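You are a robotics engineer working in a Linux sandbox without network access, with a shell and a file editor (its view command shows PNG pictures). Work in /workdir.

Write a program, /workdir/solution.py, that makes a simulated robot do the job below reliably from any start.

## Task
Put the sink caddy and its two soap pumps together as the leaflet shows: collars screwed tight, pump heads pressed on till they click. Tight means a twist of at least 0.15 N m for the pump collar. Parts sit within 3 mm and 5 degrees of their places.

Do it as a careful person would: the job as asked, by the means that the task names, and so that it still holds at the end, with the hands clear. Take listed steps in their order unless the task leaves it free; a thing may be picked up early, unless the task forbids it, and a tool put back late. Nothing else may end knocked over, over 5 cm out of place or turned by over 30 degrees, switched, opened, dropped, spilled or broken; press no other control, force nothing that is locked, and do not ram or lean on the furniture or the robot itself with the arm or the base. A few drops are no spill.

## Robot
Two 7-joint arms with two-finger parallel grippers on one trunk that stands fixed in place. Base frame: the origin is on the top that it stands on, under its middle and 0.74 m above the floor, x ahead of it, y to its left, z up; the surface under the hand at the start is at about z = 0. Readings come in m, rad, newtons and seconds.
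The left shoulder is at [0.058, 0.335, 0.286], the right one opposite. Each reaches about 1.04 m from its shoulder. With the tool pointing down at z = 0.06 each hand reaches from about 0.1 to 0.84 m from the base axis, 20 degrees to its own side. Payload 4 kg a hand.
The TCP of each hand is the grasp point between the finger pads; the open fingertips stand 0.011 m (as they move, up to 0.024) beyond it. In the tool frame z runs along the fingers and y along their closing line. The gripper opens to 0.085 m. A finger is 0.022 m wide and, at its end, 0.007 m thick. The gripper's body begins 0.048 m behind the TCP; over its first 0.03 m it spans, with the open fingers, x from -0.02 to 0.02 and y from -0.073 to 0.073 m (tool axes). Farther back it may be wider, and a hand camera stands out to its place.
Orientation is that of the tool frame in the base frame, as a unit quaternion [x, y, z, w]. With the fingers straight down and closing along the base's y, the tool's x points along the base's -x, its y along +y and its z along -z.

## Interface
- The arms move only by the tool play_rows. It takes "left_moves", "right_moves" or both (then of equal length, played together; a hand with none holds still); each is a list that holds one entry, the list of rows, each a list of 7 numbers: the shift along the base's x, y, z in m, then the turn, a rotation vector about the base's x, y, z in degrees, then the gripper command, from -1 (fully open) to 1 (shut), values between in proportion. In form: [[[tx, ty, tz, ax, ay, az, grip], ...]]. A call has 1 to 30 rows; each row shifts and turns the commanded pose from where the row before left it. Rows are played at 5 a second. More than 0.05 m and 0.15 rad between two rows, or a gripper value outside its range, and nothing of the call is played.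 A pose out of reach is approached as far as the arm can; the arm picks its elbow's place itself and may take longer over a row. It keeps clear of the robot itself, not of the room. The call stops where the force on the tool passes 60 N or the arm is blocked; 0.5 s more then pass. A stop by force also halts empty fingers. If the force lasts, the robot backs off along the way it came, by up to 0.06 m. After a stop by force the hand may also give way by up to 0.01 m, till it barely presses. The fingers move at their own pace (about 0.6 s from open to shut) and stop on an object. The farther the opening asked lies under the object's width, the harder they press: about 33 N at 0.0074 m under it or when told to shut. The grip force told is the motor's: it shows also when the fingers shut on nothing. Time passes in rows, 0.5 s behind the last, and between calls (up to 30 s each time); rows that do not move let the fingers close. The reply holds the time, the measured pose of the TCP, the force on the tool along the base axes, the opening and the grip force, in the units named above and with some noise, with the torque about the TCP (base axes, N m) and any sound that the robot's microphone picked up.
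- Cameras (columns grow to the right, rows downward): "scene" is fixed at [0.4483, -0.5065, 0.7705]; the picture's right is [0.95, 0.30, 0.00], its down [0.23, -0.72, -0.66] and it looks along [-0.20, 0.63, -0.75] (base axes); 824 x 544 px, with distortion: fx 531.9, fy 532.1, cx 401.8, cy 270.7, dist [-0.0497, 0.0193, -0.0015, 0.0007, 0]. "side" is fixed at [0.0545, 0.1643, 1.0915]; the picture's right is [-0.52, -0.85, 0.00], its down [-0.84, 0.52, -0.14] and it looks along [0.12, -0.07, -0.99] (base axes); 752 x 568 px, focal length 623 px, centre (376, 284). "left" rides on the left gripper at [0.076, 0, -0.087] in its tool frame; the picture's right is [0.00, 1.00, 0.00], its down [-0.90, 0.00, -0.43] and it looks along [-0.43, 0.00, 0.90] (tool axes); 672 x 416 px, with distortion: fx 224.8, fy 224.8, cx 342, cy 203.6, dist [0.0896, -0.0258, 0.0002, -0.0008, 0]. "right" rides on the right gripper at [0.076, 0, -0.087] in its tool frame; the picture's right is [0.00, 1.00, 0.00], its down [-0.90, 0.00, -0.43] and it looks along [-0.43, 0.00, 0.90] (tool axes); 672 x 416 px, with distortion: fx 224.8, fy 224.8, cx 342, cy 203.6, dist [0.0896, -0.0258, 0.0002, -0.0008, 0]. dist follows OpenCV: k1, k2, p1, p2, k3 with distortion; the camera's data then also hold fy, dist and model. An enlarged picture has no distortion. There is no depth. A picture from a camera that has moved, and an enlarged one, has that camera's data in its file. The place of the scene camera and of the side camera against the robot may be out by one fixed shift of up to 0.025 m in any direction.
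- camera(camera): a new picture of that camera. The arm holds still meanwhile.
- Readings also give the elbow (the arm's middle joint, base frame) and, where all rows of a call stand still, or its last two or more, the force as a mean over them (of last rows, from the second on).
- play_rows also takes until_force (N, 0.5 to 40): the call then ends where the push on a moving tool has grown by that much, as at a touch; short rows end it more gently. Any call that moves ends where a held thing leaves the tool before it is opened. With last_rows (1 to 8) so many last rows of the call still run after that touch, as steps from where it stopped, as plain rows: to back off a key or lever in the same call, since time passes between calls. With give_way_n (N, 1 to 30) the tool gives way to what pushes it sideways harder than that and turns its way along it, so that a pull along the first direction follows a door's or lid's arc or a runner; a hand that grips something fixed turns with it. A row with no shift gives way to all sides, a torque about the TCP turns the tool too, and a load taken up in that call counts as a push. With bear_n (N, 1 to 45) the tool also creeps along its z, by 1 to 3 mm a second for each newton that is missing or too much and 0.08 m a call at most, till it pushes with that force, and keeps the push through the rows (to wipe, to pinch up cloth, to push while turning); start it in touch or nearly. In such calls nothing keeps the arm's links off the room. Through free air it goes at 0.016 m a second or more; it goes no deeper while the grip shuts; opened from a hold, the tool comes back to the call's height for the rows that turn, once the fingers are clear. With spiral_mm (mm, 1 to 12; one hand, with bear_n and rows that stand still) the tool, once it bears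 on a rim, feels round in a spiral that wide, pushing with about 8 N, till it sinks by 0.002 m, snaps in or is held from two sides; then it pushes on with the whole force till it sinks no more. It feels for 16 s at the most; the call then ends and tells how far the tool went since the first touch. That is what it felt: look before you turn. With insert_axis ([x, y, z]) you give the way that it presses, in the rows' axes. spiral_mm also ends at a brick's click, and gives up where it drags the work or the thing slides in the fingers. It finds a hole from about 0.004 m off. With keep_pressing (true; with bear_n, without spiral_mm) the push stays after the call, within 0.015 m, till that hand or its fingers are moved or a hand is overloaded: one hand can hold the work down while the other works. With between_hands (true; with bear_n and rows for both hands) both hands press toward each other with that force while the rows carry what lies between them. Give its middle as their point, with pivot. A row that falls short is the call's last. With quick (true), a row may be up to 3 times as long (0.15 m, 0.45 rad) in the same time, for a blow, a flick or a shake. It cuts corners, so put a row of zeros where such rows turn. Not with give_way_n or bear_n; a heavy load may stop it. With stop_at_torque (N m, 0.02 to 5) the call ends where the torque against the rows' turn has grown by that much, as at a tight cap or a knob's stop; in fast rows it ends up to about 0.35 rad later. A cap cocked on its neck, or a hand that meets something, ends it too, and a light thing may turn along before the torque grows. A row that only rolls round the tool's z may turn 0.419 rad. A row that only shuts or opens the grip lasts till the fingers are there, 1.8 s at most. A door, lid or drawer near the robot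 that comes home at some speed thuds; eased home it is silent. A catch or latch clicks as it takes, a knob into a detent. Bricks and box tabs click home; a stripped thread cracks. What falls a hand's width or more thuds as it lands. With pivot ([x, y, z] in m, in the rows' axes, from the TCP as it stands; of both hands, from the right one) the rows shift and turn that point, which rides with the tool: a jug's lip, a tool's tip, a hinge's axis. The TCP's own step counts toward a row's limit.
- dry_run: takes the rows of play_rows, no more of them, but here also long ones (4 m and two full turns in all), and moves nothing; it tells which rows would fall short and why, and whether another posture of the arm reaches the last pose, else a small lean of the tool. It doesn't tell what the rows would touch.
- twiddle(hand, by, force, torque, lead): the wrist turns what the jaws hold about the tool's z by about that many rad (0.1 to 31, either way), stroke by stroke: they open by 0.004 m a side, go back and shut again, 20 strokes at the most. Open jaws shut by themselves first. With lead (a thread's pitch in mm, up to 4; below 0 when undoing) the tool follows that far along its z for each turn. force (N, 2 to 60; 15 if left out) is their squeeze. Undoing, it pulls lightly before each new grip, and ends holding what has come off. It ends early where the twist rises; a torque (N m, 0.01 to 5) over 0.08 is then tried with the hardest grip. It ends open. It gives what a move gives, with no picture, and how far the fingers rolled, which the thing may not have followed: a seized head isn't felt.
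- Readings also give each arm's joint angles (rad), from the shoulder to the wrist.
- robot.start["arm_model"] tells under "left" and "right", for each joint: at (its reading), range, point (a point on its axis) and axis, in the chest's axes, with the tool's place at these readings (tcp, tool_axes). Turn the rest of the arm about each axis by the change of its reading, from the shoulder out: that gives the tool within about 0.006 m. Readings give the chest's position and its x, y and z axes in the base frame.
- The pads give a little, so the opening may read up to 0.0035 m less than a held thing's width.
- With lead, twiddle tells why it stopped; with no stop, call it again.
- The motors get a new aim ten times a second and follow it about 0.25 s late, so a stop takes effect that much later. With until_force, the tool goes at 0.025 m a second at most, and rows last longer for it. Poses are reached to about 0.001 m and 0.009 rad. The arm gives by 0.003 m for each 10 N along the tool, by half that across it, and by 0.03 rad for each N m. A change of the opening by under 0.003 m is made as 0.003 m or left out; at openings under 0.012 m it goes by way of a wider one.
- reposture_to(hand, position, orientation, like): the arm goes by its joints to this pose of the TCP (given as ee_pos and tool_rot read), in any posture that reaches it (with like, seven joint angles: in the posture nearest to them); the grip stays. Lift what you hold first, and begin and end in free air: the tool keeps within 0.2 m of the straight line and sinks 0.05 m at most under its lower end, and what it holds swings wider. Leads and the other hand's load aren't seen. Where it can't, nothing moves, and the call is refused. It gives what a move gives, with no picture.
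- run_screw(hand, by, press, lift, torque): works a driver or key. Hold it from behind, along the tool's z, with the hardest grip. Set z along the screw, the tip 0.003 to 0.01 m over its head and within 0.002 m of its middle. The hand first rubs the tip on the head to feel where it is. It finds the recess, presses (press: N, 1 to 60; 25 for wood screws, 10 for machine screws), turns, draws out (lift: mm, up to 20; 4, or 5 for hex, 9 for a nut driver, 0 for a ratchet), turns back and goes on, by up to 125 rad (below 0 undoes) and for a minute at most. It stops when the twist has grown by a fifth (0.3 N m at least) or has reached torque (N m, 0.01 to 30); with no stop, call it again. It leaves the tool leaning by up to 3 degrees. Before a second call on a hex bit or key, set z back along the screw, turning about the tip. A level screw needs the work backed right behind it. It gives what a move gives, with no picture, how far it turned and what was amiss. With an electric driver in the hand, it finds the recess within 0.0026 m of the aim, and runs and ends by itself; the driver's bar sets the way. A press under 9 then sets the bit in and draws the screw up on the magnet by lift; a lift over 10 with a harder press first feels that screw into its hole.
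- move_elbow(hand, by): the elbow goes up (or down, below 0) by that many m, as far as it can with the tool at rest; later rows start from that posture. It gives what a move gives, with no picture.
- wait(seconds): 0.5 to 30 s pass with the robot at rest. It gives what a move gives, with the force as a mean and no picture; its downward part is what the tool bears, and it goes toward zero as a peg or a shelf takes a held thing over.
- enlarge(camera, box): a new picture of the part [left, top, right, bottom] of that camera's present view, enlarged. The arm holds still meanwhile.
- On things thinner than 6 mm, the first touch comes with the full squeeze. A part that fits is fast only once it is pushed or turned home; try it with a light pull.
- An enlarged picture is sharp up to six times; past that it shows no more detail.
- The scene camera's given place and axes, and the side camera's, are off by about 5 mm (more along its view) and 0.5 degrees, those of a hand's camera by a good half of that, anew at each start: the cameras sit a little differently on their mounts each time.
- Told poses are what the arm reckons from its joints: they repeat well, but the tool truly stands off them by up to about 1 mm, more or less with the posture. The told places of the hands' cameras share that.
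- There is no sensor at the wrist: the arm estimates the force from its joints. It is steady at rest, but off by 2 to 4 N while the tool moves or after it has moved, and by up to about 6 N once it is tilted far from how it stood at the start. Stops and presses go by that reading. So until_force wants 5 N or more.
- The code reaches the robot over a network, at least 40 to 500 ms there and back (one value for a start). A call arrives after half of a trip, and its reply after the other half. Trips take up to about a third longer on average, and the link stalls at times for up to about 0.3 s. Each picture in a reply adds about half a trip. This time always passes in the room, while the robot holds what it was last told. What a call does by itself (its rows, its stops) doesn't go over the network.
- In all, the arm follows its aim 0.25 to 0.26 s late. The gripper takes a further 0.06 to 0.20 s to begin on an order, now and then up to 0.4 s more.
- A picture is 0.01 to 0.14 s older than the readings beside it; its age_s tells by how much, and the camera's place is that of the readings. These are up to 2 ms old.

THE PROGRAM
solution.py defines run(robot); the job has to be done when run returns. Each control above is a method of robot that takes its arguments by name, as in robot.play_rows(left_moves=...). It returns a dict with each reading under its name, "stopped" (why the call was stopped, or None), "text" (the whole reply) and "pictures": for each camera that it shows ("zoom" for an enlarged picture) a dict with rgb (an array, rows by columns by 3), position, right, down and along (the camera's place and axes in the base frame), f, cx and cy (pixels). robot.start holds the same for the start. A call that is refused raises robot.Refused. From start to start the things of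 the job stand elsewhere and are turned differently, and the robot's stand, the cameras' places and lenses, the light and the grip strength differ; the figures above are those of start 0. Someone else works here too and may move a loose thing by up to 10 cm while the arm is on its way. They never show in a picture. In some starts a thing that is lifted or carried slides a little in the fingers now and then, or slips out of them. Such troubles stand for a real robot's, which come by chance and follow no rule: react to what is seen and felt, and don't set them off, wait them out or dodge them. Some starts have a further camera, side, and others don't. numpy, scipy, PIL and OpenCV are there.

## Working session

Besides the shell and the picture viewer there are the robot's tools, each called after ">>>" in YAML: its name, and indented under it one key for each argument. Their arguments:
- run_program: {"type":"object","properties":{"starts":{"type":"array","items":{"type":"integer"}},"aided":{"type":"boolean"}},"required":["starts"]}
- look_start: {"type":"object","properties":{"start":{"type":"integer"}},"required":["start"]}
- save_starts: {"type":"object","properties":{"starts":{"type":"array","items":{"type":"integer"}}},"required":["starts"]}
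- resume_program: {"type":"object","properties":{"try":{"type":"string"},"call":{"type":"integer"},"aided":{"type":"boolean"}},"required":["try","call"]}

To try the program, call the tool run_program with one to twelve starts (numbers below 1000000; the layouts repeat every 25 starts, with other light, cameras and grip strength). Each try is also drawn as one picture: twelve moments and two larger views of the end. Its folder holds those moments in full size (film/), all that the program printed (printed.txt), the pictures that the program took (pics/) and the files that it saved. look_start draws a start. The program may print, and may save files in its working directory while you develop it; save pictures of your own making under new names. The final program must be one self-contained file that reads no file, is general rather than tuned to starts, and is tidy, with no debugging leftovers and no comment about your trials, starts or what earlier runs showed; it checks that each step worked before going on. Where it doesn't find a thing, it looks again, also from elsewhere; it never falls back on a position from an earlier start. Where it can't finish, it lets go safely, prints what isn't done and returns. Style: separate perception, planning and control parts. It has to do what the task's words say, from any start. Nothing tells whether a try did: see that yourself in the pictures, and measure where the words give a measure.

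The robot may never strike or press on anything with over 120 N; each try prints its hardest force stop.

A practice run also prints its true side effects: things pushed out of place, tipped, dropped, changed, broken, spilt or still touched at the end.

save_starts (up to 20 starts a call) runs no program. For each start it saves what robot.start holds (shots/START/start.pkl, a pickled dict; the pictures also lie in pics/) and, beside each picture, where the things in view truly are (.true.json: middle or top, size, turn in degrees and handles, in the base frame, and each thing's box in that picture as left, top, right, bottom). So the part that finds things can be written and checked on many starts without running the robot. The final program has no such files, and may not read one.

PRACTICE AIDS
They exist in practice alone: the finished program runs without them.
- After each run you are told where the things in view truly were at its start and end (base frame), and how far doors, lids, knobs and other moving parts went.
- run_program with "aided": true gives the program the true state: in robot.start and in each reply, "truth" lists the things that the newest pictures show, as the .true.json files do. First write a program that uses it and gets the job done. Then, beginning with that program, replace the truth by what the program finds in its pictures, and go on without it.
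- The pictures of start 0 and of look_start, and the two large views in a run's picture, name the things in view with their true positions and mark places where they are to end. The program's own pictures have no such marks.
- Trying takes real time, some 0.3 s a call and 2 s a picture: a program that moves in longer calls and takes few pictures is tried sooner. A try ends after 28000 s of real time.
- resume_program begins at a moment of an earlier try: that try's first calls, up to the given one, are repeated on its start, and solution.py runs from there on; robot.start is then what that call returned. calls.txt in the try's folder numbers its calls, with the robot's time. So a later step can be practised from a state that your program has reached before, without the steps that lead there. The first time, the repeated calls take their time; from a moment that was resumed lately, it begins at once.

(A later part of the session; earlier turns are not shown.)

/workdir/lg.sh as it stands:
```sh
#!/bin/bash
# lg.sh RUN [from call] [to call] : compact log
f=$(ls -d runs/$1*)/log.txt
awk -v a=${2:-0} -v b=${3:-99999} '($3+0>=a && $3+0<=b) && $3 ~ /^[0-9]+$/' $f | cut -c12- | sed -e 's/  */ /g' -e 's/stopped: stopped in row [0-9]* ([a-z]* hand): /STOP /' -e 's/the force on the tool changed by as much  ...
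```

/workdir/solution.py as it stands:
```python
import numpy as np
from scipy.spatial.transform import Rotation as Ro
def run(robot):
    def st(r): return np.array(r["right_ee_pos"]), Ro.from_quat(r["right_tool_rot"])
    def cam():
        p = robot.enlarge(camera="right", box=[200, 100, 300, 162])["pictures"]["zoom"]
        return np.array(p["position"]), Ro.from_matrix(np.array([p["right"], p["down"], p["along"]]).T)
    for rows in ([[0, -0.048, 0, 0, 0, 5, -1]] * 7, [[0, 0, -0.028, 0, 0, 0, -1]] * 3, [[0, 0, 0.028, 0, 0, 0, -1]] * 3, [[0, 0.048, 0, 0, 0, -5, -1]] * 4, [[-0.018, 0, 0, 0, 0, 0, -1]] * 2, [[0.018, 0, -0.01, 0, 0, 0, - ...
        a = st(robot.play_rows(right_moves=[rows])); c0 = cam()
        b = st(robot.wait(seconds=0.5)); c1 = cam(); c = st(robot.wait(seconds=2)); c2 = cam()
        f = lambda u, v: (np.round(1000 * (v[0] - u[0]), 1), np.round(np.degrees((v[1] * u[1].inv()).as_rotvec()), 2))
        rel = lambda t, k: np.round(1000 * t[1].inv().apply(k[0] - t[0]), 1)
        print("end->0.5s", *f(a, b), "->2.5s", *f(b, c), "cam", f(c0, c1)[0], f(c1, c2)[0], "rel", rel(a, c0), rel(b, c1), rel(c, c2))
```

>>> run_program:
  starts: [0,26,27,28,29,30,31,32,33,34,35,36]
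  aided: true

```text
start 0: the program ran to its end; ended at 2955 s after 2044 calls; force stops 0; side effects: none; picture: runs/024_start0/film.png
truly, at the start (base frame, m): sink caddy middle [0.3, 0.078, 0.018], turned -168.0 degrees; amber soap bottle middle [0.216, 0.221, 0.052], turned -105.0 degrees; pump barrel middle [0.224, -0.188, 0.072], turned 153.0 degrees; pump spring middle [0.14, 0.229, 0.013], turned -145.0 degrees; pump plunger middle [0.143, -0.147, 0.041], turned 153.0 degrees; green soap bottle middle [0.311, -0.231, 0.052], turned -24.0 degrees; pump barrel middle [0.184, -0.168, 0.072], turned 153.0 degrees; pump spring middle [0.415, -0.238, 0.013], turned 7.0 degrees; pump plunger middle [0.108, -0.129, 0.041], turned 153.0 degrees; brush cup middle [0.207, 0.382, 0.024], turned 62.0 degrees; pot brush middle [0.374, 0.276, 0.041], turned 76.0 degrees; pump collar middle [0.296, 0.287, 0.015], turned 55.0 degrees; pump head middle [0.368, 0.349, 0.012], turned -153.0 degrees; pump collar middle [0.098, 0.074, 0.015], turned -171.0 degrees; pump head middle [0.492, -0.011, 0.012], turned -60.0 degrees; thumb nut middle [0.385, 0.608, 0.008], turned 180.0 degrees
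truly, at the end (base frame, m): sink caddy middle [0.301, 0.076, 0.018], turned -169.0 degrees; amber soap bottle middle [0.226, 0.061, 0.06], turned -78.0 degrees; pump barrel middle [0.376, 0.091, 0.071], turned 179.0 degrees; pump plunger middle [0.376, 0.091, 0.135], turned -172.0 degrees; green soap bottle middle [0.375, 0.091, 0.06], turned 10.0 degrees; pump barrel middle [0.226, 0.062, 0.071], turned 162.0 degrees; pump spring middle [0.226, 0.062, 0.095], turned 4.0 degrees; pump plunger middle [0.226, 0.061, 0.135], turned 161.0 degrees; brush cup middle [0.302, 0.076, 0.032], turned -69.0 degrees; pot brush middle [0.26, 0.221, 0.041], turned -114.0 degrees; pump collar middle [0.226, 0.061, 0.114], turned 46.0 degrees; pump head middle [0.379, 0.078, 0.161], turned 11.0 degrees; pump collar middle [0.375, 0.091, 0.114], turned 175.0 degrees; pump head middle [0.229, 0.048, 0.161], turned 12.0 degrees; impeller middle [0.264, 0.69, 0.013], turned 180.0 degrees; spinner nut middle [0.385, 0.735, 0.01], turned 180.0 degrees
Setback: the cup slipped out of the right hand.
Setback: the brush does not go in.
Setback: the brush does not go in.
Setback: the brush does not go in.
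Setback: the brush does not go in.
Setback: the brush does not go in.
Setback: the brush does not go in.
Setback: the brush slipped out of the right hand.
Setback: not found again: brush.
Setback: the brush slipped out of the left hand.
Setback: no hand can get at the brush.
Setback: not found again: brush.
Setback: the brush does not go in.
Setback: the brush does not go in.
Setback: the brush does not go in.
Cannot go on: too many setbacks.
Not done: brush

start 26: the program ran to its end; ended at 1305 s after 748 calls; force stops 0; side effects: none; picture: runs/024_start26/film.png
truly, at the start (base frame, m): sink caddy middle [0.315, -0.424, 0.018], turned 178.0 degrees; amber soap bottle middle [0.377, -0.204, 0.052], turned 5.0 degrees; pump barrel middle [0.29, -0.597, 0.072], turned 149.0 degrees; pump spring middle [0.224, -0.11, 0.013], turned 17.0 degrees; pump plunger middle [0.213, -0.551, 0.041], turned 149.0 degrees; green soap bottle middle [0.155, -0.843, 0.052], turned 154.0 degrees; pump barrel middle [0.252, -0.575, 0.072], turned 149.0 degrees; pump spring middle [0.433, -0.598, 0.013], turned 100.0 degrees; pump plunger middle [0.179, -0.53, 0.041], turned 149.0 degrees; brush cup middle [0.023, -0.223, 0.024], turned 119.0 degrees; pot brush middle [0.148, -0.251, 0.041], turned 95.0 degrees; pump collar middle [0.306, -0.239, 0.015], turned -88.0 degrees; pump head middle [0.499, -0.453, 0.012], turned 133.0 degrees; pump collar middle [0.294, -0.681, 0.015], turned 76.0 degrees; pump head middle [0.206, -0.759, 0.012], turned -19.0 degrees; leaflet middle [0.551, -0.083, 0.133], turned -86.0 degrees
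truly, at the end (base frame, m): sink caddy middle [0.315, -0.424, 0.018], turned 177.0 degrees; amber soap bottle middle [0.391, -0.428, 0.06], turned -3.0 degrees; pump barrel middle [0.391, -0.428, 0.071], turned 146.0 degrees; pump spring middle [0.238, -0.42, 0.095], turned -62.0 degrees; pump plunger middle [0.239, -0.42, 0.135], turned 141.0 degrees; green soap bottle middle [0.239, -0.42, 0.06], turned -93.0 degrees; pump barrel middle [0.239, -0.42, 0.071], turned 148.0 degrees; pump spring middle [0.391, -0.428, 0.095], turned 84.0 degrees; pump plunger middle [0.392, -0.427, 0.135], turned 141.0 degrees; brush cup middle [0.315, -0.424, 0.032], turned 47.0 degrees; pot brush middle [0.316, -0.424, 0.053], turned 163.0 degrees; pump collar middle [0.239, -0.42, 0.114], turned -146.0 degrees; pump head middle [0.24, -0.407, 0.161], turned 177.0 degrees; pump collar middle [0.391, -0.428, 0.114], turned 64.0 degrees; pump head middle [0.392, -0.414, 0.161], turned 178.0 degrees; fan grille middle [0.244, 0.802, 0.015], turned -75.0 degrees
All steps are done.

start 27: the program ran to its end; ended at 1408 s after 857 calls; force stops 0; side effects: none; picture: runs/024_start27/film.png
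truly, at the start (base frame, m): sink caddy middle [0.364, -0.418, 0.018], turned 1.0 degrees; amber soap bottle middle [0.149, -0.45, 0.052], turned 160.0 degrees; pump barrel middle [0.348, -0.68, 0.072], turned -158.0 degrees; pump spring middle [0.375, -0.341, 0.013], turned 36.0 degrees; pump plunger middle [0.264, -0.713, 0.041], turned -158.0 degrees; green soap bottle middle [0.111, -0.569, 0.052], turned -135.0 degrees; pump barrel middle [0.307, -0.696, 0.072], turned -158.0 degrees; pump spring middle [0.216, -0.987, 0.013], turned -50.0 degrees; pump plunger middle [0.227, -0.728, 0.041], turned -158.0 degrees; brush cup middle [0.411, -0.188, 0.024], turned 47.0 degrees; pot brush middle [0.185, -0.356, 0.041], turned -145.0 degrees; pump collar middle [0.297, -0.515, 0.015], turned 21.0 degrees; pump head middle [0.235, -0.587, 0.012], turned 58.0 degrees; pump collar middle [0.437, -0.542, 0.015], turned 102.0 degrees; pump head middle [0.356, -0.574, 0.012], turned -80.0 degrees; leaflet middle [0.602, -0.288, 0.133], turned -93.0 degrees
truly, at the end (base frame, m): sink caddy middle [0.061, -0.729, 0.018], turned 120.0 degrees; amber soap bottle middle [0.099, -0.796, 0.06], turned -150.0 degrees; pump barrel middle [0.099, -0.797, 0.071], turned -159.0 degrees; pump plunger middle [0.022, -0.664, 0.135], turned -162.0 degrees; green soap bottle middle [0.023, -0.664, 0.06], turned -150.0 degrees; pump barrel middle [0.022, -0.664, 0.071], turned -162.0 degrees; pump spring middle [0.099, -0.797, 0.095], turned -26.0 degrees; pump plunger middle [0.099, -0.796, 0.135], turned -157.0 degrees; brush cup middle [0.061, -0.729, 0.032], turned 65.0 degrees; pot brush middle [0.061, -0.729, 0.053], turned 74.0 degrees; pump collar middle [0.023, -0.664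, 0.114], turned 3.0 degrees; pump head middle [0.111, -0.789, 0.161], turned 120.0 degrees; pump collar middle [0.099, -0.796, 0.114], turned 89.0 degrees; pump head middle [0.034, -0.657, 0.161], turned 119.0 degrees; drip stand middle [0.286, -0.704, 0.038], turned -68.0 degrees; fan grille middle [0.294, 0.752, 0.015], turned -75.0 degrees
Setback: the fingers met something beside the head.
Setback: the head is not where it was.
Setback: the head for the green bottle does not go in.
All steps are done.

start 28: the program ran to its end; ended at 1263 s after 751 calls; force stops 0; side effects: none; picture: runs/024_start28/film.png
truly, at the start (base frame, m): sink caddy middle [0.178, 0.095, 0.018], turned -139.0 degrees; amber soap bottle middle [0.274, 0.028, 0.052], turned -159.0 degrees; pump barrel middle [0.102, -0.218, 0.072], turned 135.0 degrees; pump spring middle [0.297, 0.262, 0.013], turned 130.0 degrees; pump plunger middle [0.038, -0.155, 0.041], turned 135.0 degrees; green soap bottle middle [-0.141, 0.018, 0.052], turned 85.0 degrees; pump barrel middle [0.071, -0.187, 0.072], turned 135.0 degrees; pump spring middle [0.135, -0.124, 0.013], turned -89.0 degrees; pump plunger middle [0.01, -0.127, 0.041], turned 135.0 degrees; brush cup middle [0.171, 0.258, 0.024], turned 63.0 degrees; pot brush middle [0.515, 0.256, 0.041], turned 94.0 degrees; pump collar middle [0.377, 0.221, 0.015], turned 112.0 degrees; pump head middle [0.286, -0.136, 0.012], turned -92.0 degrees; pump collar middle [0.054, 0.114, 0.015], turned 164.0 degrees; pump head middle [0.213, -0.045, 0.012], turned -155.0 degrees; leaflet middle [0.54, -0.003, 0.133], turned -143.0 degrees
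truly, at the end (base frame, m): sink caddy middle [0.178, 0.095, 0.018], turned -139.0 degrees; amber soap bottle middle [0.121, 0.045, 0.06], turned 132.0 degrees; pump barrel middle [0.236, 0.145, 0.071], turned 81.0 degrees; pump spring middle [0.121, 0.043, 0.095], turned 151.0 degrees; pump plunger middle [0.236, 0.144, 0.135], turned 30.0 degrees; green soap bottle middle [0.236, 0.145, 0.06], turned 131.0 degrees; pump barrel middle [0.121, 0.044, 0.071], turned 3.0 degrees; pump spring middle [0.237, 0.144, 0.095], turned 171.0 degrees; pump plunger middle [0.122, 0.044, 0.135], turned 131.0 degrees; brush cup middle [0.178, 0.095, 0.032], turned -104.0 degrees; pot brush middle [0.178, 0.095, 0.053], turned 115.0 degrees; pump collar middle [0.121, 0.045, 0.114], turned 84.0 degrees; pump head middle [0.245, 0.134, 0.161], turned 41.0 degrees; pump collar middle [0.236, 0.145, 0.114], turned 140.0 degrees; pump head middle [0.13, 0.034, 0.161], turned 40.0 degrees
Setback: the fingers did not close on the collar.
Setback: the collar is not where it was.
All steps are done.

start 29: the program ran to its end; ended at 4138 s after 1958 calls; force stops 0; side effects: none; picture: runs/024_start29/film.png
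truly, at the start (base frame, m): sink caddy middle [0.31, 0.284, 0.018], turned -74.0 degrees; amber soap bottle middle [0.381, 0.105, 0.052], turned -119.0 degrees; pump barrel middle [0.233, -0.125, 0.072], turned 152.0 degrees; pump spring middle [0.253, 0.479, 0.013], turned 77.0 degrees; pump plunger middle [0.153, -0.083, 0.041], turned 152.0 degrees; green soap bottle middle [0.283, -0.28, 0.052], turned 38.0 degrees; pump barrel middle [0.194, -0.105, 0.072], turned 152.0 degrees; pump spring middle [0.255, 0.002, 0.013], turned -25.0 degrees; pump plunger middle [0.118, -0.064, 0.041], turned 152.0 degrees; brush cup middle [0.16, 0.285, 0.024], turned -126.0 degrees; pot brush middle [0.387, 0.576, 0.041], turned 57.0 degrees; pump collar middle [0.086, 0.238, 0.015], turned -93.0 degrees; pump head middle [0.161, 0.113, 0.012], turned -72.0 degrees; pump collar middle [0.247, 0.077, 0.015], turned 16.0 degrees; pump head middle [0.441, -0.095, 0.012], turned 130.0 degrees; thumb nut middle [0.385, 0.646, 0.008], turned 180.0 degrees
truly, at the end (base frame, m): sink caddy middle [0.31, 0.284, 0.018], turned -75.0 degrees; amber soap bottle middle [0.29, 0.358, 0.06], turned -73.0 degrees; pump barrel middle [0.291, 0.358, 0.071], turned 128.0 degrees; pump spring middle [0.331, 0.211, 0.095], turned 34.0 degrees; pump plunger middle [0.33, 0.211, 0.135], turned 158.0 degrees; green soap bottle middle [0.331, 0.211, 0.06], turned -74.0 degrees; pump barrel middle [0.33, 0.211, 0.071], turned -173.0 degrees; pump spring middle [0.291, 0.358, 0.095], turned 85.0 degrees; pump plunger middle [0.291, 0.358, 0.135], turned 175.0 degrees; brush cup middle [0.16, 0.285, 0.024], turned -126.0 degrees; pot brush middle [0.387, 0.576, 0.041], turned 57.0 degrees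; pump collar middle [0.331, 0.211, 0.114], turned -99.0 degrees; pump head middle [0.131, 0.089, 0.012], turned -52.0 degrees; pump collar middle [0.29, 0.358, 0.114], turned 75.0 degrees; pump head middle [0.277, 0.354, 0.161], turned -74.0 degrees; impeller middle [0.264, 0.79, 0.013], turned 180.0 degrees
Setback: the head slipped out of the right hand.
Setback: no hand can get at the head for the green bottle.
Setback: no hand can get at the head for the green bottle.
Setback: not found again: head.
Setback: the head is not where it was.
Setback: the head is not where it was.
Setback: not found again: head.
Setback: not found again: head.
Setback: not found again: head.
Setback: not found again: head.
Setback: not found again: head.
Setback: not found again: head.
Setback: not found again: head.
Setback: not found again: head.
Setback: not found again: head.
Cannot go on: too many setbacks.
Not done: head for the green bottle, cup, brush

start 30: the program ran to its end; ended at 1254 s after 712 calls; force stops 0; side effects: none; picture: runs/024_start30/film.png
truly, at the start (base frame, m): sink caddy middle [0.316, 0.165, 0.018], turned -127.0 degrees; amber soap bottle middle [0.208, -0.031, 0.052], turned 114.0 degrees; pump barrel middle [0.158, -0.162, 0.072], turned 134.0 degrees; pump spring middle [0.522, 0.351, 0.013], turned -12.0 degrees; pump plunger middle [0.095, -0.097, 0.041], turned 134.0 degrees; green soap bottle middle [0.001, 0.112, 0.052], turned 110.0 degrees; pump barrel middle [0.127, -0.13, 0.072], turned 134.0 degrees; pump spring middle [-0.085, 0.128, 0.013], turned -31.0 degrees; pump plunger middle [0.067, -0.069, 0.041], turned 134.0 degrees; brush cup middle [0.607, 0.276, 0.024], turned -174.0 degrees; pot brush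 middle [0.239, 0.443, 0.041], turned -83.0 degrees; pump collar middle [0.113, 0.226, 0.015], turned -45.0 degrees; pump head middle [0.206, 0.193, 0.012], turned -21.0 degrees; pump collar middle [0.03, -0.175, 0.015], turned 169.0 degrees; pump head middle [-0.259, 0.007, 0.012], turned -80.0 degrees; grease filter middle [0.552, 0.46, 0.009], turned 135.0 degrees
truly, at the end (base frame, m): sink caddy middle [0.316, 0.165, 0.018], turned -127.0 degrees; amber soap bottle middle [0.27, 0.105, 0.06], turned 143.0 degrees; pump barrel middle [0.362, 0.227, 0.071], turned 149.0 degrees; pump spring middle [0.271, 0.104, 0.095], turned -20.0 degrees; pump plunger middle [0.271, 0.104, 0.135], turned 137.0 degrees; green soap bottle middle [0.362, 0.226, 0.06], turned 143.0 degrees; pump barrel middle [0.271, 0.104, 0.071], turned 131.0 degrees; pump spring middle [0.362, 0.226, 0.095], turned -60.0 degrees; pump plunger middle [0.362, 0.227, 0.135], turned 136.0 degrees; brush cup middle [0.315, 0.166, 0.032], turned -87.0 degrees; pot brush middle [0.316, 0.166, 0.053], turned 150.0 degrees; pump collar middle [0.362, 0.226, 0.114], turned -82.0 degrees; pump head middle [0.282, 0.096, 0.161], turned 52.0 degrees; pump collar middle [0.27, 0.105, 0.114], turned 109.0 degrees; pump head middle [0.373, 0.218, 0.161], turned 52.0 degrees
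truly, parts that move: window handle turns from 0 (shut) to 90 (open) degrees: 0 at the start, 0 to 0 on the way, 0 at the end
Setback: the green bottle slipped out of the right hand.
All steps are done.

start 31: the program ran to its end; ended at 1364 s after 761 calls; force stops 0; side effects: none; picture: runs/024_start31/film.png
truly, at the start (base frame, m): sink caddy middle [0.332, -0.539, 0.018], turned -175.0 degrees; amber soap bottle middle [0.021, -0.55, 0.052], turned 22.0 degrees; pump barrel middle [0.328, -0.671, 0.072], turned -176.0 degrees; pump spring middle [0.422, -0.329, 0.013], turned -76.0 degrees; pump plunger middle [0.238, -0.677, 0.041], turned -176.0 degrees; green soap bottle middle [0.43, -0.732, 0.052], turned 80.0 degrees; pump barrel middle [0.284, -0.674, 0.072], turned -176.0 degrees; pump spring middle [0.47, -0.89, 0.013], turned 145.0 degrees; pump plunger middle [0.198, -0.68, 0.041], turned -176.0 degrees; brush cup middle [0.315, -0.358, 0.024], turned -85.0 degrees; pot brush middle [0.194, -0.308, 0.041], turned -174.0 degrees; pump collar middle [0.399, -0.437, 0.015], turned 110.0 degrees; pump head middle [0.207, -0.429, 0.012], turned 177.0 degrees; pump collar middle [0.031, -0.421, 0.015], turned 54.0 degrees; pump head middle [0.249, -0.79, 0.012], turned 170.0 degrees; thumb nut middle [0.335, -0.004, 0.008], turned 180.0 degrees
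truly, at the end (base frame, m): sink caddy middle [0.332, -0.539, 0.018], turned -175.0 degrees; amber soap bottle middle [0.257, -0.546, 0.06], turned 4.0 degrees; pump barrel middle [0.257, -0.546, 0.071], turned -177.0 degrees; pump spring middle [0.258, -0.546, 0.095], turned 4.0 degrees; pump plunger middle [0.407, -0.534, 0.135], turned -165.0 degrees; green soap bottle middle [0.407, -0.534, 0.06], turned 95.0 degrees; pump barrel middle [0.407, -0.533, 0.071], turned -175.0 degrees; pump spring middle [0.407, -0.534, 0.095], turned 156.0 degrees; pump plunger middle [0.257, -0.546, 0.135], turned -179.0 degrees; brush cup middle [0.332, -0.539, 0.032], turned 71.0 degrees; pot brush middle [0.333, -0.539, 0.053], turned -138.0 degrees; pump collar middle [0.257, -0.546, 0.114], turned 63.0 degrees; pump head middle [0.408, -0.547, 0.162], turned 5.0 degrees; pump collar middle [0.407, -0.534, 0.114], turned 57.0 degrees; pump head middle [0.258, -0.56, 0.161], turned 5.0 degrees; drip stand middle [0.262, -0.675, 0.038], turned -86.0 degrees
Setback: the spring is not where it was.
Setback: the fingers did not close on the collar.
Setback: the collar is not where it was.
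Setback: the fingers met something beside the head.
Setback: the head is not where it was.
All steps are done.

start 32: the program ran to its end; ended at 1173 s after 667 calls; force stops 0; side effects: none; picture: runs/024_start32/film.png
truly, at the start (base frame, m): sink caddy middle [0.214, -0.307, 0.018], turned -108.0 degrees; amber soap bottle middle [0.337, -0.374, 0.052], turned 165.0 degrees; pump barrel middle [0.297, -0.525, 0.072], turned 161.0 degrees; pump spring middle [0.157, -0.097, 0.013], turned 133.0 degrees; pump plunger middle [0.212, -0.496, 0.041], turned 161.0 degrees; green soap bottle middle [0.38, -0.71, 0.052], turned 77.0 degrees; pump barrel middle [0.255, -0.511, 0.072], turned 161.0 degrees; pump spring middle [0.036, -0.794, 0.013], turned 108.0 degrees; pump plunger middle [0.174, -0.483, 0.041], turned 161.0 degrees; brush cup middle [0.361, 0.029, 0.024], turned -99.0 degrees; pot brush middle [0.39, -0.214, 0.041], turned 39.0 degrees; pump collar middle [0.237, 0.009, 0.015], turned 151.0 degrees; pump head middle [0.267, -0.627, 0.012], turned -164.0 degrees; pump collar middle [0.366, -0.488, 0.015], turned 98.0 degrees; pump head middle [0.039, -0.439, 0.012], turned 169.0 degrees; leaflet middle [0.568, -0.139, 0.133], turned -93.0 degrees
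truly, at the end (base frame, m): sink caddy middle [0.061, -0.63, 0.018], turned -180.0 degrees; amber soap bottle middle [-0.015, -0.631, 0.06], turned 91.0 degrees; pump barrel middle [-0.015, -0.631, 0.071], turned 149.0 degrees; pump spring middle [0.137, -0.63, 0.095], turned 15.0 degrees; pump plunger middle [0.137, -0.629, 0.135], turned 149.0 degrees; green soap bottle middle [0.137, -0.629, 0.06], turned 91.0 degrees; pump barrel middle [0.137, -0.629, 0.071], turned 161.0 degrees; pump spring middle [-0.015, -0.631, 0.095], turned 82.0 degrees; pump plunger middle [-0.015, -0.631, 0.135], turned 135.0 degrees; brush cup middle [0.061, -0.631, 0.032], turned -120.0 degrees; pot brush middle [0.061, -0.631, 0.053], turned 40.0 degrees; pump collar middle [-0.015, -0.631, 0.114], turned 141.0 degrees; pump head middle [-0.015, -0.645, 0.161], turned 1.0 degrees; pump collar middle [0.137, -0.629, 0.114], turned 91.0 degrees; pump head middle [0.137, -0.643, 0.161], turned -1.0 degrees; fan housing middle [0.24, 0.668, 0.042], turned -90.0 degrees
All steps are done.

start 33: the program ran to its end; ended at 1062 s after 666 calls; force stops 0; side effects: none; picture: runs/024_start33/film.png
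truly, at the start (base frame, m): sink caddy middle [0.157, -0.015, 0.018], turned 92.0 degrees; amber soap bottle middle [0.29, -0.244, 0.052], turned -121.0 degrees; pump barrel middle [0.274, -0.47, 0.072], turned 170.0 degrees; pump spring middle [0.176, -0.188, 0.013], turned -165.0 degrees; pump plunger middle [0.185, -0.454, 0.041], turned 170.0 degrees; green soap bottle middle [0.393, -0.616, 0.052], turned 112.0 degrees; pump barrel middle [0.23, -0.462, 0.072], turned 170.0 degrees; pump spring middle [0.148, -0.542, 0.013], turned -74.0 degrees; pump plunger middle [0.146, -0.448, 0.041], turned 170.0 degrees; brush cup middle [0.298, 0.039, 0.024], turned -107.0 degrees; pot brush middle [0.381, -0.174, 0.041], turned -138.0 degrees; pump collar middle [0.371, -0.324, 0.015], turned -137.0 degrees; pump head middle [0.469, -0.381, 0.012], turned 147.0 degrees; pump collar middle [0.277, -0.144, 0.015], turned -87.0 degrees; pump head middle [0.505, -0.486, 0.012], turned 25.0 degrees; leaflet middle [0.553, 0.048, 0.133], turned -92.0 degrees
truly, at the end (base frame, m): sink caddy middle [0.157, -0.015, 0.018], turned 92.0 degrees; amber soap bottle middle [0.154, 0.061, 0.06], turned -178.0 degrees; pump barrel middle [0.154, 0.061, 0.071], turned 175.0 degrees; pump spring middle [0.155, 0.06, 0.095], turned -150.0 degrees; pump plunger middle [0.158, -0.091, 0.135], turned -163.0 degrees; green soap bottle middle [0.159, -0.091, 0.06], turned -88.0 degrees; pump barrel middle [0.159, -0.091, 0.071], turned -106.0 degrees; pump spring middle [0.159, -0.091, 0.095], turned 60.0 degrees; pump plunger middle [0.154, 0.061, 0.135], turned 174.0 degrees; brush cup middle [0.157, -0.014, 0.032], turned 65.0 degrees; pot brush middle [0.157, -0.014, 0.053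], turned -136.0 degrees; pump collar middle [0.154, 0.061, 0.114], turned -150.0 degrees; pump head middle [0.144, -0.091, 0.161], turned -89.0 degrees; pump collar middle [0.159, -0.091, 0.114], turned -95.0 degrees; pump head middle [0.141, 0.061, 0.161], turned -89.0 degrees; fan housing middle [0.29, 0.718, 0.042], turned -90.0 degrees
Setback: the plunger is not where it was.
All steps are done.

start 34: the program ran to its end; ended at 1397 s after 735 calls; force stops 0; side effects: none; picture: runs/024_start34/film.png
truly, at the start (base frame, m): sink caddy middle [0.137, -0.087, 0.018], turned 107.0 degrees; amber soap bottle middle [0.266, -0.321, 0.052], turned 94.0 degrees; pump barrel middle [0.26, -0.45, 0.072], turned 168.0 degrees; pump spring middle [0.292, -0.141, 0.013], turned -178.0 degrees; pump plunger middle [0.171, -0.432, 0.041], turned 168.0 degrees; green soap bottle middle [0.153, -0.652, 0.052], turned 136.0 degrees; pump barrel middle [0.216, -0.441, 0.072], turned 168.0 degrees; pump spring middle [0.392, -0.436, 0.013], turned 59.0 degrees; pump plunger middle [0.132, -0.423, 0.041], turned 168.0 degrees; brush cup middle [0.094, 0.147, 0.024], turned -55.0 degrees; pot brush middle [0.268, 0.013, 0.041], turned 6.0 degrees; pump collar middle [0.349, 0.047, 0.015], turned -85.0 degrees; pump head middle [0.436, -0.2, 0.012], turned 83.0 degrees; pump collar middle [0.416, -0.557, 0.015], turned 17.0 degrees; pump head middle [0.441, -0.283, 0.012], turned 150.0 degrees; leaflet middle [0.541, 0.05, 0.133], turned -95.0 degrees
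truly, at the end (base frame, m): sink caddy middle [0.137, -0.087, 0.018], turned 107.0 degrees; amber soap bottle middle [0.16, -0.16, 0.06], turned 108.0 degrees; pump spring middle [0.159, -0.159, 0.095], turned 174.0 degrees; pump plunger middle [0.114, -0.014, 0.135], turned -169.0 degrees; green soap bottle middle [0.114, -0.015, 0.06], turned -72.0 degrees; pump spring middle [0.113, -0.014, 0.095], turned 92.0 degrees; pump plunger middle [0.16, -0.16, 0.135], turned -125.0 degrees; brush cup middle [0.138, -0.086, 0.032], turned 134.0 degrees; pot brush middle [0.137, -0.086, 0.053], turned 73.0 degrees; pump collar middle [0.16, -0.16, 0.114], turned -100.0 degrees; pump head middle [0.127, -0.01, 0.161], turned 108.0 degrees; pump collar middle [0.114, -0.015, 0.114], turned 56.0 degrees; pump head middle [0.173, -0.156, 0.161], turned 108.0 degrees; fan housing middle [0.24, 0.768, 0.042], turned -90.0 degrees; fan grille middle [0.244, 1.002, 0.015], turned -75.0 degrees
All steps are done.

start 35: the program ran to its end; ended at 1001 s after 662 calls; force stops 0; side effects: none; picture: runs/024_start35/film.png
truly, at the start (base frame, m): sink caddy middle [0.247, -0.522, 0.018], turned 104.0 degrees; amber soap bottle middle [0.409, -0.609, 0.052], turned -161.0 degrees; pump barrel middle [0.348, -0.77, 0.072], turned 180.0 degrees; pump spring middle [0.234, -0.305, 0.013], turned 12.0 degrees; pump plunger middle [0.258, -0.77, 0.041], turned 180.0 degrees; green soap bottle middle [0.054, -0.655, 0.052], turned -159.0 degrees; pump barrel middle [0.304, -0.77, 0.072], turned 180.0 degrees; pump spring middle [0.151, -0.854, 0.013], turned 112.0 degrees; pump plunger middle [0.218, -0.77, 0.041], turned 180.0 degrees; brush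 cup middle [0.356, -0.338, 0.024], turned 151.0 degrees; pot brush middle [0.169, -0.261, 0.041], turned 158.0 degrees; pump collar middle [0.128, -0.413, 0.015], turned 130.0 degrees; pump head middle [0.5, -0.71, 0.012], turned -175.0 degrees; pump collar middle [0.399, -0.87, 0.015], turned 110.0 degrees; pump head middle [0.186, -0.938, 0.012], turned 3.0 degrees; drip stand middle [0.282, -0.77, 0.038], turned -90.0 degrees
truly, at the end (base frame, m): sink caddy middle [0.247, -0.522, 0.018], turned 105.0 degrees; amber soap bottle middle [0.266, -0.596, 0.06], turned -164.0 degrees; pump barrel middle [0.228, -0.449, 0.071], turned 135.0 degrees; pump spring middle [0.227, -0.448, 0.095], turned 64.0 degrees; pump plunger middle [0.228, -0.449, 0.135], turned -12.0 degrees; green soap bottle middle [0.228, -0.449, 0.06], turned 15.0 degrees; pump barrel middle [0.266, -0.595, 0.071], turned -173.0 degrees; pump spring middle [0.266, -0.595, 0.095], turned 100.0 degrees; pump plunger middle [0.266, -0.596, 0.135], turned 177.0 degrees; brush cup middle [0.247, -0.522, 0.032], turned -37.0 degrees; pot brush middle [0.246, -0.523, 0.053], turned -107.0 degrees; pump collar middle [0.228, -0.449, 0.114], turned -179.0 degrees; pump head middle [0.279, -0.593, 0.161], turned 104.0 degrees; pump collar middle [0.266, -0.596, 0.114], turned 90.0 degrees; pump head middle [0.241, -0.445, 0.161], turned 104.0 degrees; drip stand middle [0.282, -0.77, 0.038], turned -90.0 degrees
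All steps are done.

start 36: the program ran to its end; ended at 1422 s after 790 calls; force stops 0; side effects: none; picture: runs/024_start36/film.png
truly, at the start (base frame, m): sink caddy middle [0.226, 0.199, 0.018], turned -30.0 degrees; amber soap bottle middle [0.402, 0.183, 0.052], turned 163.0 degrees; pump barrel middle [0.261, 0.047, 0.072], turned -147.0 degrees; pump spring middle [0.309, 0.514, 0.013], turned -88.0 degrees; pump plunger middle [0.186, -0.003, 0.041], turned -147.0 degrees; green soap bottle middle [0.443, 0.052, 0.052], turned -56.0 degrees; pump barrel middle [0.224, 0.023, 0.072], turned -147.0 degrees; pump plunger middle [0.152, -0.025, 0.041], turned -147.0 degrees; brush cup middle [0.205, 0.347, 0.024], turned -72.0 degrees; pot brush middle [0.112, 0.417, 0.041], turned 8.0 degrees; pump collar middle [0.284, 0.426, 0.015], turned 9.0 degrees; pump head middle [0.254, 0.49, 0.012], turned -71.0 degrees; pump collar middle [0.238, -0.148, 0.015], turned -73.0 degrees; pump head middle [0.274, -0.307, 0.012], turned -94.0 degrees; leaflet middle [0.572, 0.379, 0.133], turned -91.0 degrees; thumb nut middle [0.335, 0.696, 0.008], turned 180.0 degrees
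truly, at the end (base frame, m): sink caddy middle [0.379, -0.11, 0.018], turned -60.0 degrees; amber soap bottle middle [0.341, -0.044, 0.06], turned 121.0 degrees; pump barrel middle [0.341, -0.044, 0.071], turned -149.0 degrees; pump spring middle [0.341, -0.044, 0.095], turned -79.0 degrees; pump plunger middle [0.416, -0.177, 0.135], turned 166.0 degrees; green soap bottle middle [0.416, -0.176, 0.06], turned -61.0 degrees; pump barrel middle [0.416, -0.176, 0.071], turned -151.0 degrees; pump plunger middle [0.341, -0.044, 0.135], turned -119.0 degrees; brush cup middle [0.378, -0.109, 0.032], turned -53.0 degrees; pot brush middle [0.379, -0.11, 0.053], turned -12.0 degrees; pump collar middle [0.416, -0.176, 0.114], turned -1.0 degrees; pump head middle [0.404, -0.184, 0.161], turned -59.0 degrees; pump collar middle [0.341, -0.044, 0.114], turned -81.0 degrees; pump head middle [0.329, -0.051, 0.161], turned -60.0 degrees; impeller middle [0.214, 0.84, 0.013], turned 180.0 degrees; grease filter middle [0.215, 0.665, 0.009], turned 180.0 degrees
Setback: the caddy slipped out of the right hand.
Setback: the caddy slipped out of the right hand.
Setback: the cup slipped out of the right hand.
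All steps are done.
```

```bash
cd /workdir; awk 'NR%12==1' tmp/mon.txt | head -20; cp solution.py tmp/solution_024.py
W=200 ./lg.sh 024_start0 | grep -v "bear_out" | sed -n '/STEP cup/,$p' | cut -c1-150 | head -64
```

```text
bash: line 223: setsid: command not found
 597 996 STEP cup
 598 1007 dock get cup right [ 0.2076 0.3811 -0.001 ] tilt -15 cost 1.1
 602 1023 route right 3 off 0.05
 604 1024 m146 measure cup sup ['0.79'] change -0.4 2.2 0.4 0.1 -0.0 -0.0 err -0.6 1.0 -0.5 yaw 0.0 tilt 0.1/0
 607 1027 m147 measure cup sup ['0.76', '0.82'] change 0.0 -0.1 0.2 0.1 0.0 -0.0 err -0.7 0.9 -0.3 yaw 0.0 tilt 0.2/0
 612 1034 grip cup 0.0518
 614 1037 SHUT right play_rows 0.0518 0.0 [0.2086 0.3802 0.0669] [0.2092 0.3804 0.1552] [2.7, -0.6, -0.4] t: 1036.7
 614 1037 STOP the held thing left the tool; the commanded pose is now the {} [0.2092 0.3804 0.1552] F [2.7, -0.6, -0.4]
 614 1037 PRINT Setback: the cup slipped out of the right hand.
 619 1043 scan p147 right [0.2087 0.3799 0.1941]
 620 1043 carved 11 (array([ 1. , -0.0087, 0. ]), np.float64(0.7344227369410158))
 620 1043 STEP cup
 621 1064 dock get cup right [0.2098 0.3786 0.047 ] tilt 45 cost 1.3
 623 1077 route right 3 off 0.02
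 625 1078 m149 measure cup sup ['0.93'] change -0.4 0.5 -0.6 -0.0 0.0 -0.0 err 0.1 0.1 -1.2 yaw 0.0 tilt 180.0/0
 628 1080 m150 measure cup sup ['0.93', '0.92'] change 0.0 0.0 -0.3 -0.0 -0.0 -0.0 err 0.1 0.0 -1.5 yaw 0.0 tilt 180.0/0
 633 1090 grip cup 0.0512
 635 1092 dock put cup right [ 0.5119 -0.1006 0.026 ] tilt -45 cost 1.6
 637 1102 route right 3 off 0.01
 639 1103 m151 measure_held cup sup ['0.81'] change 0.9 0.0 -0.2 -0.0 -0.1 -0.3 true tilt 90 centre err [-0.5922 1.4685 0.3755]
 639 1103 m152 measure_held cup sup ['0.81'] change 1.3 0.0 -0.3 -0.0 0.4 -0.3 true tilt 90 centre err [-0.4051 1.117 0.2652]
 641 1109 STOP touch {'until_force': 6.0} [ 0.4999 -0.0794 0.0358] F [2.9, -1.2, 0.6]
 645 1128 dock get cup right [ 0.5119 -0.1006 0.026 ] tilt 30 cost 1.2
 647 1134 route right 3 off 0.03
 649 1135 m153 measure cup sup ['0.61'] change -1.4 -3.1 -1.7 0.0 -0.3 0.4 true tilt 90 centre err [ 0.4017 -0.6646 -1.681 ]
 652 1138 m154 measure cup sup ['0.66', '0.61'] change 0.1 -0.2 -0.5 -0.0 -0.1 -0.1 true tilt 90 centre err [ 0.5529 -0.449 -2.2059]
 656 1146 grip cup 0.0515
 658 1148 dock put cup right [ 0.44 -0.05 0. ] tilt -60 cost 1.9
 660 1155 route right 3 off 0.01
 662 1156 m155 measure_held cup sup ['0.71'] change 0.1 -0.0 0.0 0.0 -0.2 -0.0 true tilt 180 centre err [-0.96 1.4152 -0.2278]
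 662 1156 m156 measure_held cup sup ['0.71'] change 0.1 -0.0 -0.3 0.0 -0.6 -0.0 true tilt 180 centre err [-0.9261 1.2771 -0.1097]
 664 1162 STOP touch {'until_force': 6.0} [ 0.4436 -0.0597 0.0549] F [2.8, 1.3, 0.5]
 668 1168 dock get cup right [ 0.44 -0.05 0. ] tilt 0 cost 0.2
 671 1173 m157 measure cup sup ['0.57'] change 0.7 -1.0 -0.6 0.1 -0.0 -0.0 true tilt 180 centre err [-0.281 0.9832 -0.8209]
 674 1175 m158 measure cup sup ['0.57', '0.55'] change -0.1 -0.1 -0.5 0.0 0.0 -0.0 true tilt 180 centre err [-0.3592 1.0921 -1.3669]
 674 1175 m159 measure cup sup ['0.57'] change 0.2 0.0 -0.8 0.0 0.0 -0.0 true tilt 180 centre err [-0.3266 0.7376 -1.6158]
 678 1182 grip cup 0.0515
 680 1185 dock put cup right [0.3005 0.0754 0.0217] tilt 0 cost 2.0
 683 1191 route right 4 off 0.20
 686 1194 m160 measure caddy sup ['0.69'] change 0.5 0.6 0.3 0.0 -0.0 -0.1 err -0.1 -1.2 0.0 yaw 0.3 tilt 0.3/0
 689 1196 m161 measure caddy sup ['0.62', '0.63'] change -0.5 -0.2 0.1 0.1 -0.1 0.4 err -0.2 -0.6 0.1 yaw 0.6 tilt 0.2/0
 690 1196 m162 measure_held cup sup ['0.65'] change 0.0 -0.0 -0.1 0.1 0.2 -0.0 true tilt 180 centre err [-0.7943 -0.947 -1.5636]
 690 1196 m163 measure_held cup sup ['0.64'] change 1.1 -0.0 -2.7 0.0 -0.3 -0.0 true tilt 180 centre err [-0.1839 -0.2484 1.0418]
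 694 1203 lower (0.02, 0.0) {'step': 0.003} left -0.4
 699 1208 m164 measure cup sup ['0.58'] change 0.9 0.5 -1.3 0.0 -0.0 -0.0 
 700 1209 confirm cup [ 0.883 0.4608 -1.3179] yaw -0.0
 700 1209 STEP brush
 701 1212 dock get brush right [ 0.3739 0.2752 -0.0005] tilt -0 cost 0.6
 703 1215 route right 3 off 0.11
 705 1216 m165 measure brush sup ['0.73'] change 0.6 -0.3 0.0 0.0 -0.0 -0.0 
 708 1219 m166 measure brush sup ['0.71', '0.71'] change 0.0 0.0 0.4 0.1 0.0 -0.0 
 711 1225 grip brush 0.0323
 713 1227 dock put brush right [0.3017 0.0758 0.0084] tilt -0 cost 1.1
 718 1233 m167 measure cup sup ['0.54'] change -0.2 0.3 0.2 -0.0 0.1 0.0 
 721 1236 m168 measure cup sup ['0.53', '0.67'] change -0.1 -0.1 -0.0 -0.0 -0.0 0.0 
 722 1236 m169 measure_held brush sup ['0.62'] change -0.2 -0.1 0.1 0.2 -0.2 0.0 
 722 1236 m170 measure_held brush sup ['0.64'] change -0.2 -0.1 0.2 0.2 -0.3 0.0 
 725 1241 STOP touch {'until_force': 6.0} [0.3029 0.0769 0.1375] F [2.2, -1.3, -0.9]
 725 1241 lower (0.052, -0.01) {'step': 0.003} left 47.3
 730 1245 m171 measure cup sup ['0.53'] change 0.0 -0.2 0.3 0.0 0.0 0.0 true tilt 180 centre err [-0.202 -0.109 -0.927]
 733 1248 m172 measure cup sup ['0.54', '0.61'] change -0.0 -0.1 -0.1 -0.0 -0.0 0.0 true tilt 180 centre err [-0.2745 -0.0833 -1.0624]
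 734 1248 m173 measure_held brush sup ['0.62'] change -0.2 0.0 0.1 0.1 -0.2 -0.0 err 0.2 -0.4 -0.5 yaw 0.0 tilt 0.2/0
 734 1248 m174 measure_held brush sup ['0.67'] change -0.2 0.0 0.2 0.1 -0.6 0.0 err 0.2 -0.5 -0.5 yaw 0.0 tilt 0.5/0
 738 1254 STOP touch {'until_force': 6.0} [0.3025 0.076 0.1373] F [2.4, -1.0, -0.2]
```

```bash
cd /workdir; W=200 ./lg.sh 024_start29 | sed -n '/head slipped/,$p' | grep -v "carved\|STEP" | awk '!/bear_out/ || /head/' | awk '!/bear_out/ || $0 ~ /sup \[.0\.[4-9]/' | cut -c1-150 | head -40;  W=200 ./lg.sh 024_start29 | grep -B8 "head slipped" | cut -c1-170
```

```text
 563 1185 PRINT Setback: the head slipped out of the right hand.
 568 1192 scan p153 right [0.1704 0.1144 0.1655]
 569 1192 m152 bear_out head sup ['0.76'] change -3.2 2.3 -0.6 0.0 -0.0 4.0 true tilt 180 centre err [-9.8425 -8.759 -0.783 ]
 570 1199 dock get head left [ 0.4309 -0.104 -0.0003] tilt -15 cost 1.0
 575 1217 route left 3 off 0.05
 577 1218 m153 measure head sup ['0.83'] change 2.0 0.2 -0.8 -0.1 -0.1 -1.4 err -1.1 1.1 -1.1 yaw -0.1 tilt 0.1/0
 580 1222 m154 measure head sup ['0.77', '0.76'] change 0.3 -0.1 1.0 0.0 -0.0 -0.2 err -1.5 1.0 -0.1 yaw -0.3 tilt 0.1/0
 585 1233 grip head 0.0256
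 587 1236 dock put head left [0.292 0.3574 0.1481] tilt -15 cost 1.7
 589 1244 route left 3 off 0.21
 593 1248 m155 measure plunger sup ['0.49'] change -1.3 0.5 0.1 -0.4 -1.5 0.0 err -0.5 -0.8 -0.0 yaw 0.0 tilt 1.3/0
 596 1252 m156 measure plunger sup ['0.49', '0.49'] change 0.2 0.0 -0.5 -0.1 0.1 0.0 err -0.6 -0.9 -0.5 yaw 0.0 tilt 1.3/0
 597 1252 m157 measure_held head sup ['0.63'] change -0.2 0.1 0.1 -0.0 0.1 0.2 err 0.3 -0.5 -0.0 yaw -0.2 tilt 0.2/1
 597 1252 m158 measure_held head sup ['0.78'] change -1.6 0.1 1.7 -0.0 -0.4 0.1 err -1.5 -1.0 -1.2 yaw -0.2 tilt 0.5/1
 601 1262 STOP touch {'until_force': 6.0} [0.2948 0.358 0.1873] F [-1.1, -0.8, 0.3]
 601 1262 lower (0.02, 0.0) {'step': 0.002} left 8.1
 602 1264 STOP touch {'until_force': 12} [0.2948 0.3583 0.1843] F [-1.2, -0.4, 3.5]
 603 1268 HEARD ['heard: snap']
 603 1268 STOP touch {'until_force': 18} [0.295 0.3585 0.1793] F [-1.5, -0.9, 4.3]
 608 1274 m159 measure head sup ['0.79'] change -0.7 -0.1 0.7 -0.2 -0.9 0.1 err -0.9 -0.9 -0.5 yaw -0.0 tilt 0.9/1
 609 1276 confirm head for the amber bottle [-0.6596 -0.1355 0.6919] yaw 0.1
 609 1276 PRINT Setback: no hand can get at the head for the green bottle.
 611 1279 scan p161 left [0.2953 0.3585 0.2511]
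 612 1279 m160 bear_out head sup ['0.76'] change 1.9 0.7 -0.5 0.0 -0.0 3.3 true tilt 180 centre err [-9.9493 -9.7053 -0.6815]
 612 1279 PRINT Setback: no hand can get at the head for the green bottle.
 613 1279 scan p163 left [0.2953 0.3585 0.2511]
 621 1303 scan p170 left [0.2382 0.265 0.3405]
 623 1308 m167 bear_out head sup ['0.45'] change -0.5 -2.1 -0.0 -0.0 -0.0 4.5 true tilt 180 centre err [-9.4979 -8.922 -0.1524]
 630 1321 scan p177 left [0.2054 0.2078 0.3401]
 632 1326 m173 bear_out head sup ['0.42'] change 0.9 -1.1 -0.2 0.0 -0.0 4.0 true tilt 180 centre err [-9.8081 -9.1559 -0.3508]
 639 1345 scan p184 left [0.0935 0.1428 0.3399]
 644 1355 scan p187 right [ 0.4157 -0.2004 0.3395]
 646 1359 m181 bear_out head sup ['0.47'] change -0.4 -0.6 0.1 2.5 0.3 -7.3 true tilt 180 centre err [-8.1508 -9.5803 0.5628]
 648 1359 m183 bear_out head sup ['0.41'] change -1.5 0.7 -0.0 1.4 0.1 5.9 true tilt 180 centre err [ -7.3766 -10.9992 0.3952]
 653 1372 scan p194 left [0.2502 0.0012 0.3408]
 655 1377 m187 bear_out head sup ['0.48'] change -1.7 -0.5 0.0 0.7 -0.1 3.9 true tilt 180 centre err [-11.8286 -8.1228 0.4743]
 662 1394 route left 3 off 0.08
 663 1394 scan p201 left [-0.0858 0.2077 0.3397]
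 672 1412 scan p208 right [ 0.2053 -0.2076 0.341 ]
 677 1429 scan p209 left [-0.0854 0.4516 0.3398]
 548 1157 STEP head for the amber bottle
 549 1161 dock get head right [ 0.1732 0.1173 -0.0003] tilt 15 cost 1.1
 551 1166 route right 3 off 0.12
 553 1168 m150 measure head sup ['0.76'] change 0.4 -0.7 -0.2 -0.0 -0.0 0.5 err 0.1 -0.2 -0.5 yaw 0.3 tilt 0.0/0
 556 1172 m151 measure head sup ['0.76', '0.79'] change 0.0 -0.0 0.2 -0.0 0.0 -0.0 err 0.1 -0.2 -0.3 yaw 0.2 tilt 0.1/0
 561 1182 grip head 0.0256
 563 1185 SHUT right play_rows 0.0256 0.0 [0.1706 0.114 0.04 ] [0.1707 0.1148 0.1396] [1.9, -0.5, -1.6] t: 1184.8
 563 1185 STOP the held thing left the tool; the commanded pose is now the {} [0.1707 0.1148 0.1396] F [1.9, -0.5, -1.6]
 563 1185 PRINT Setback: the head slipped out of the right hand.
```

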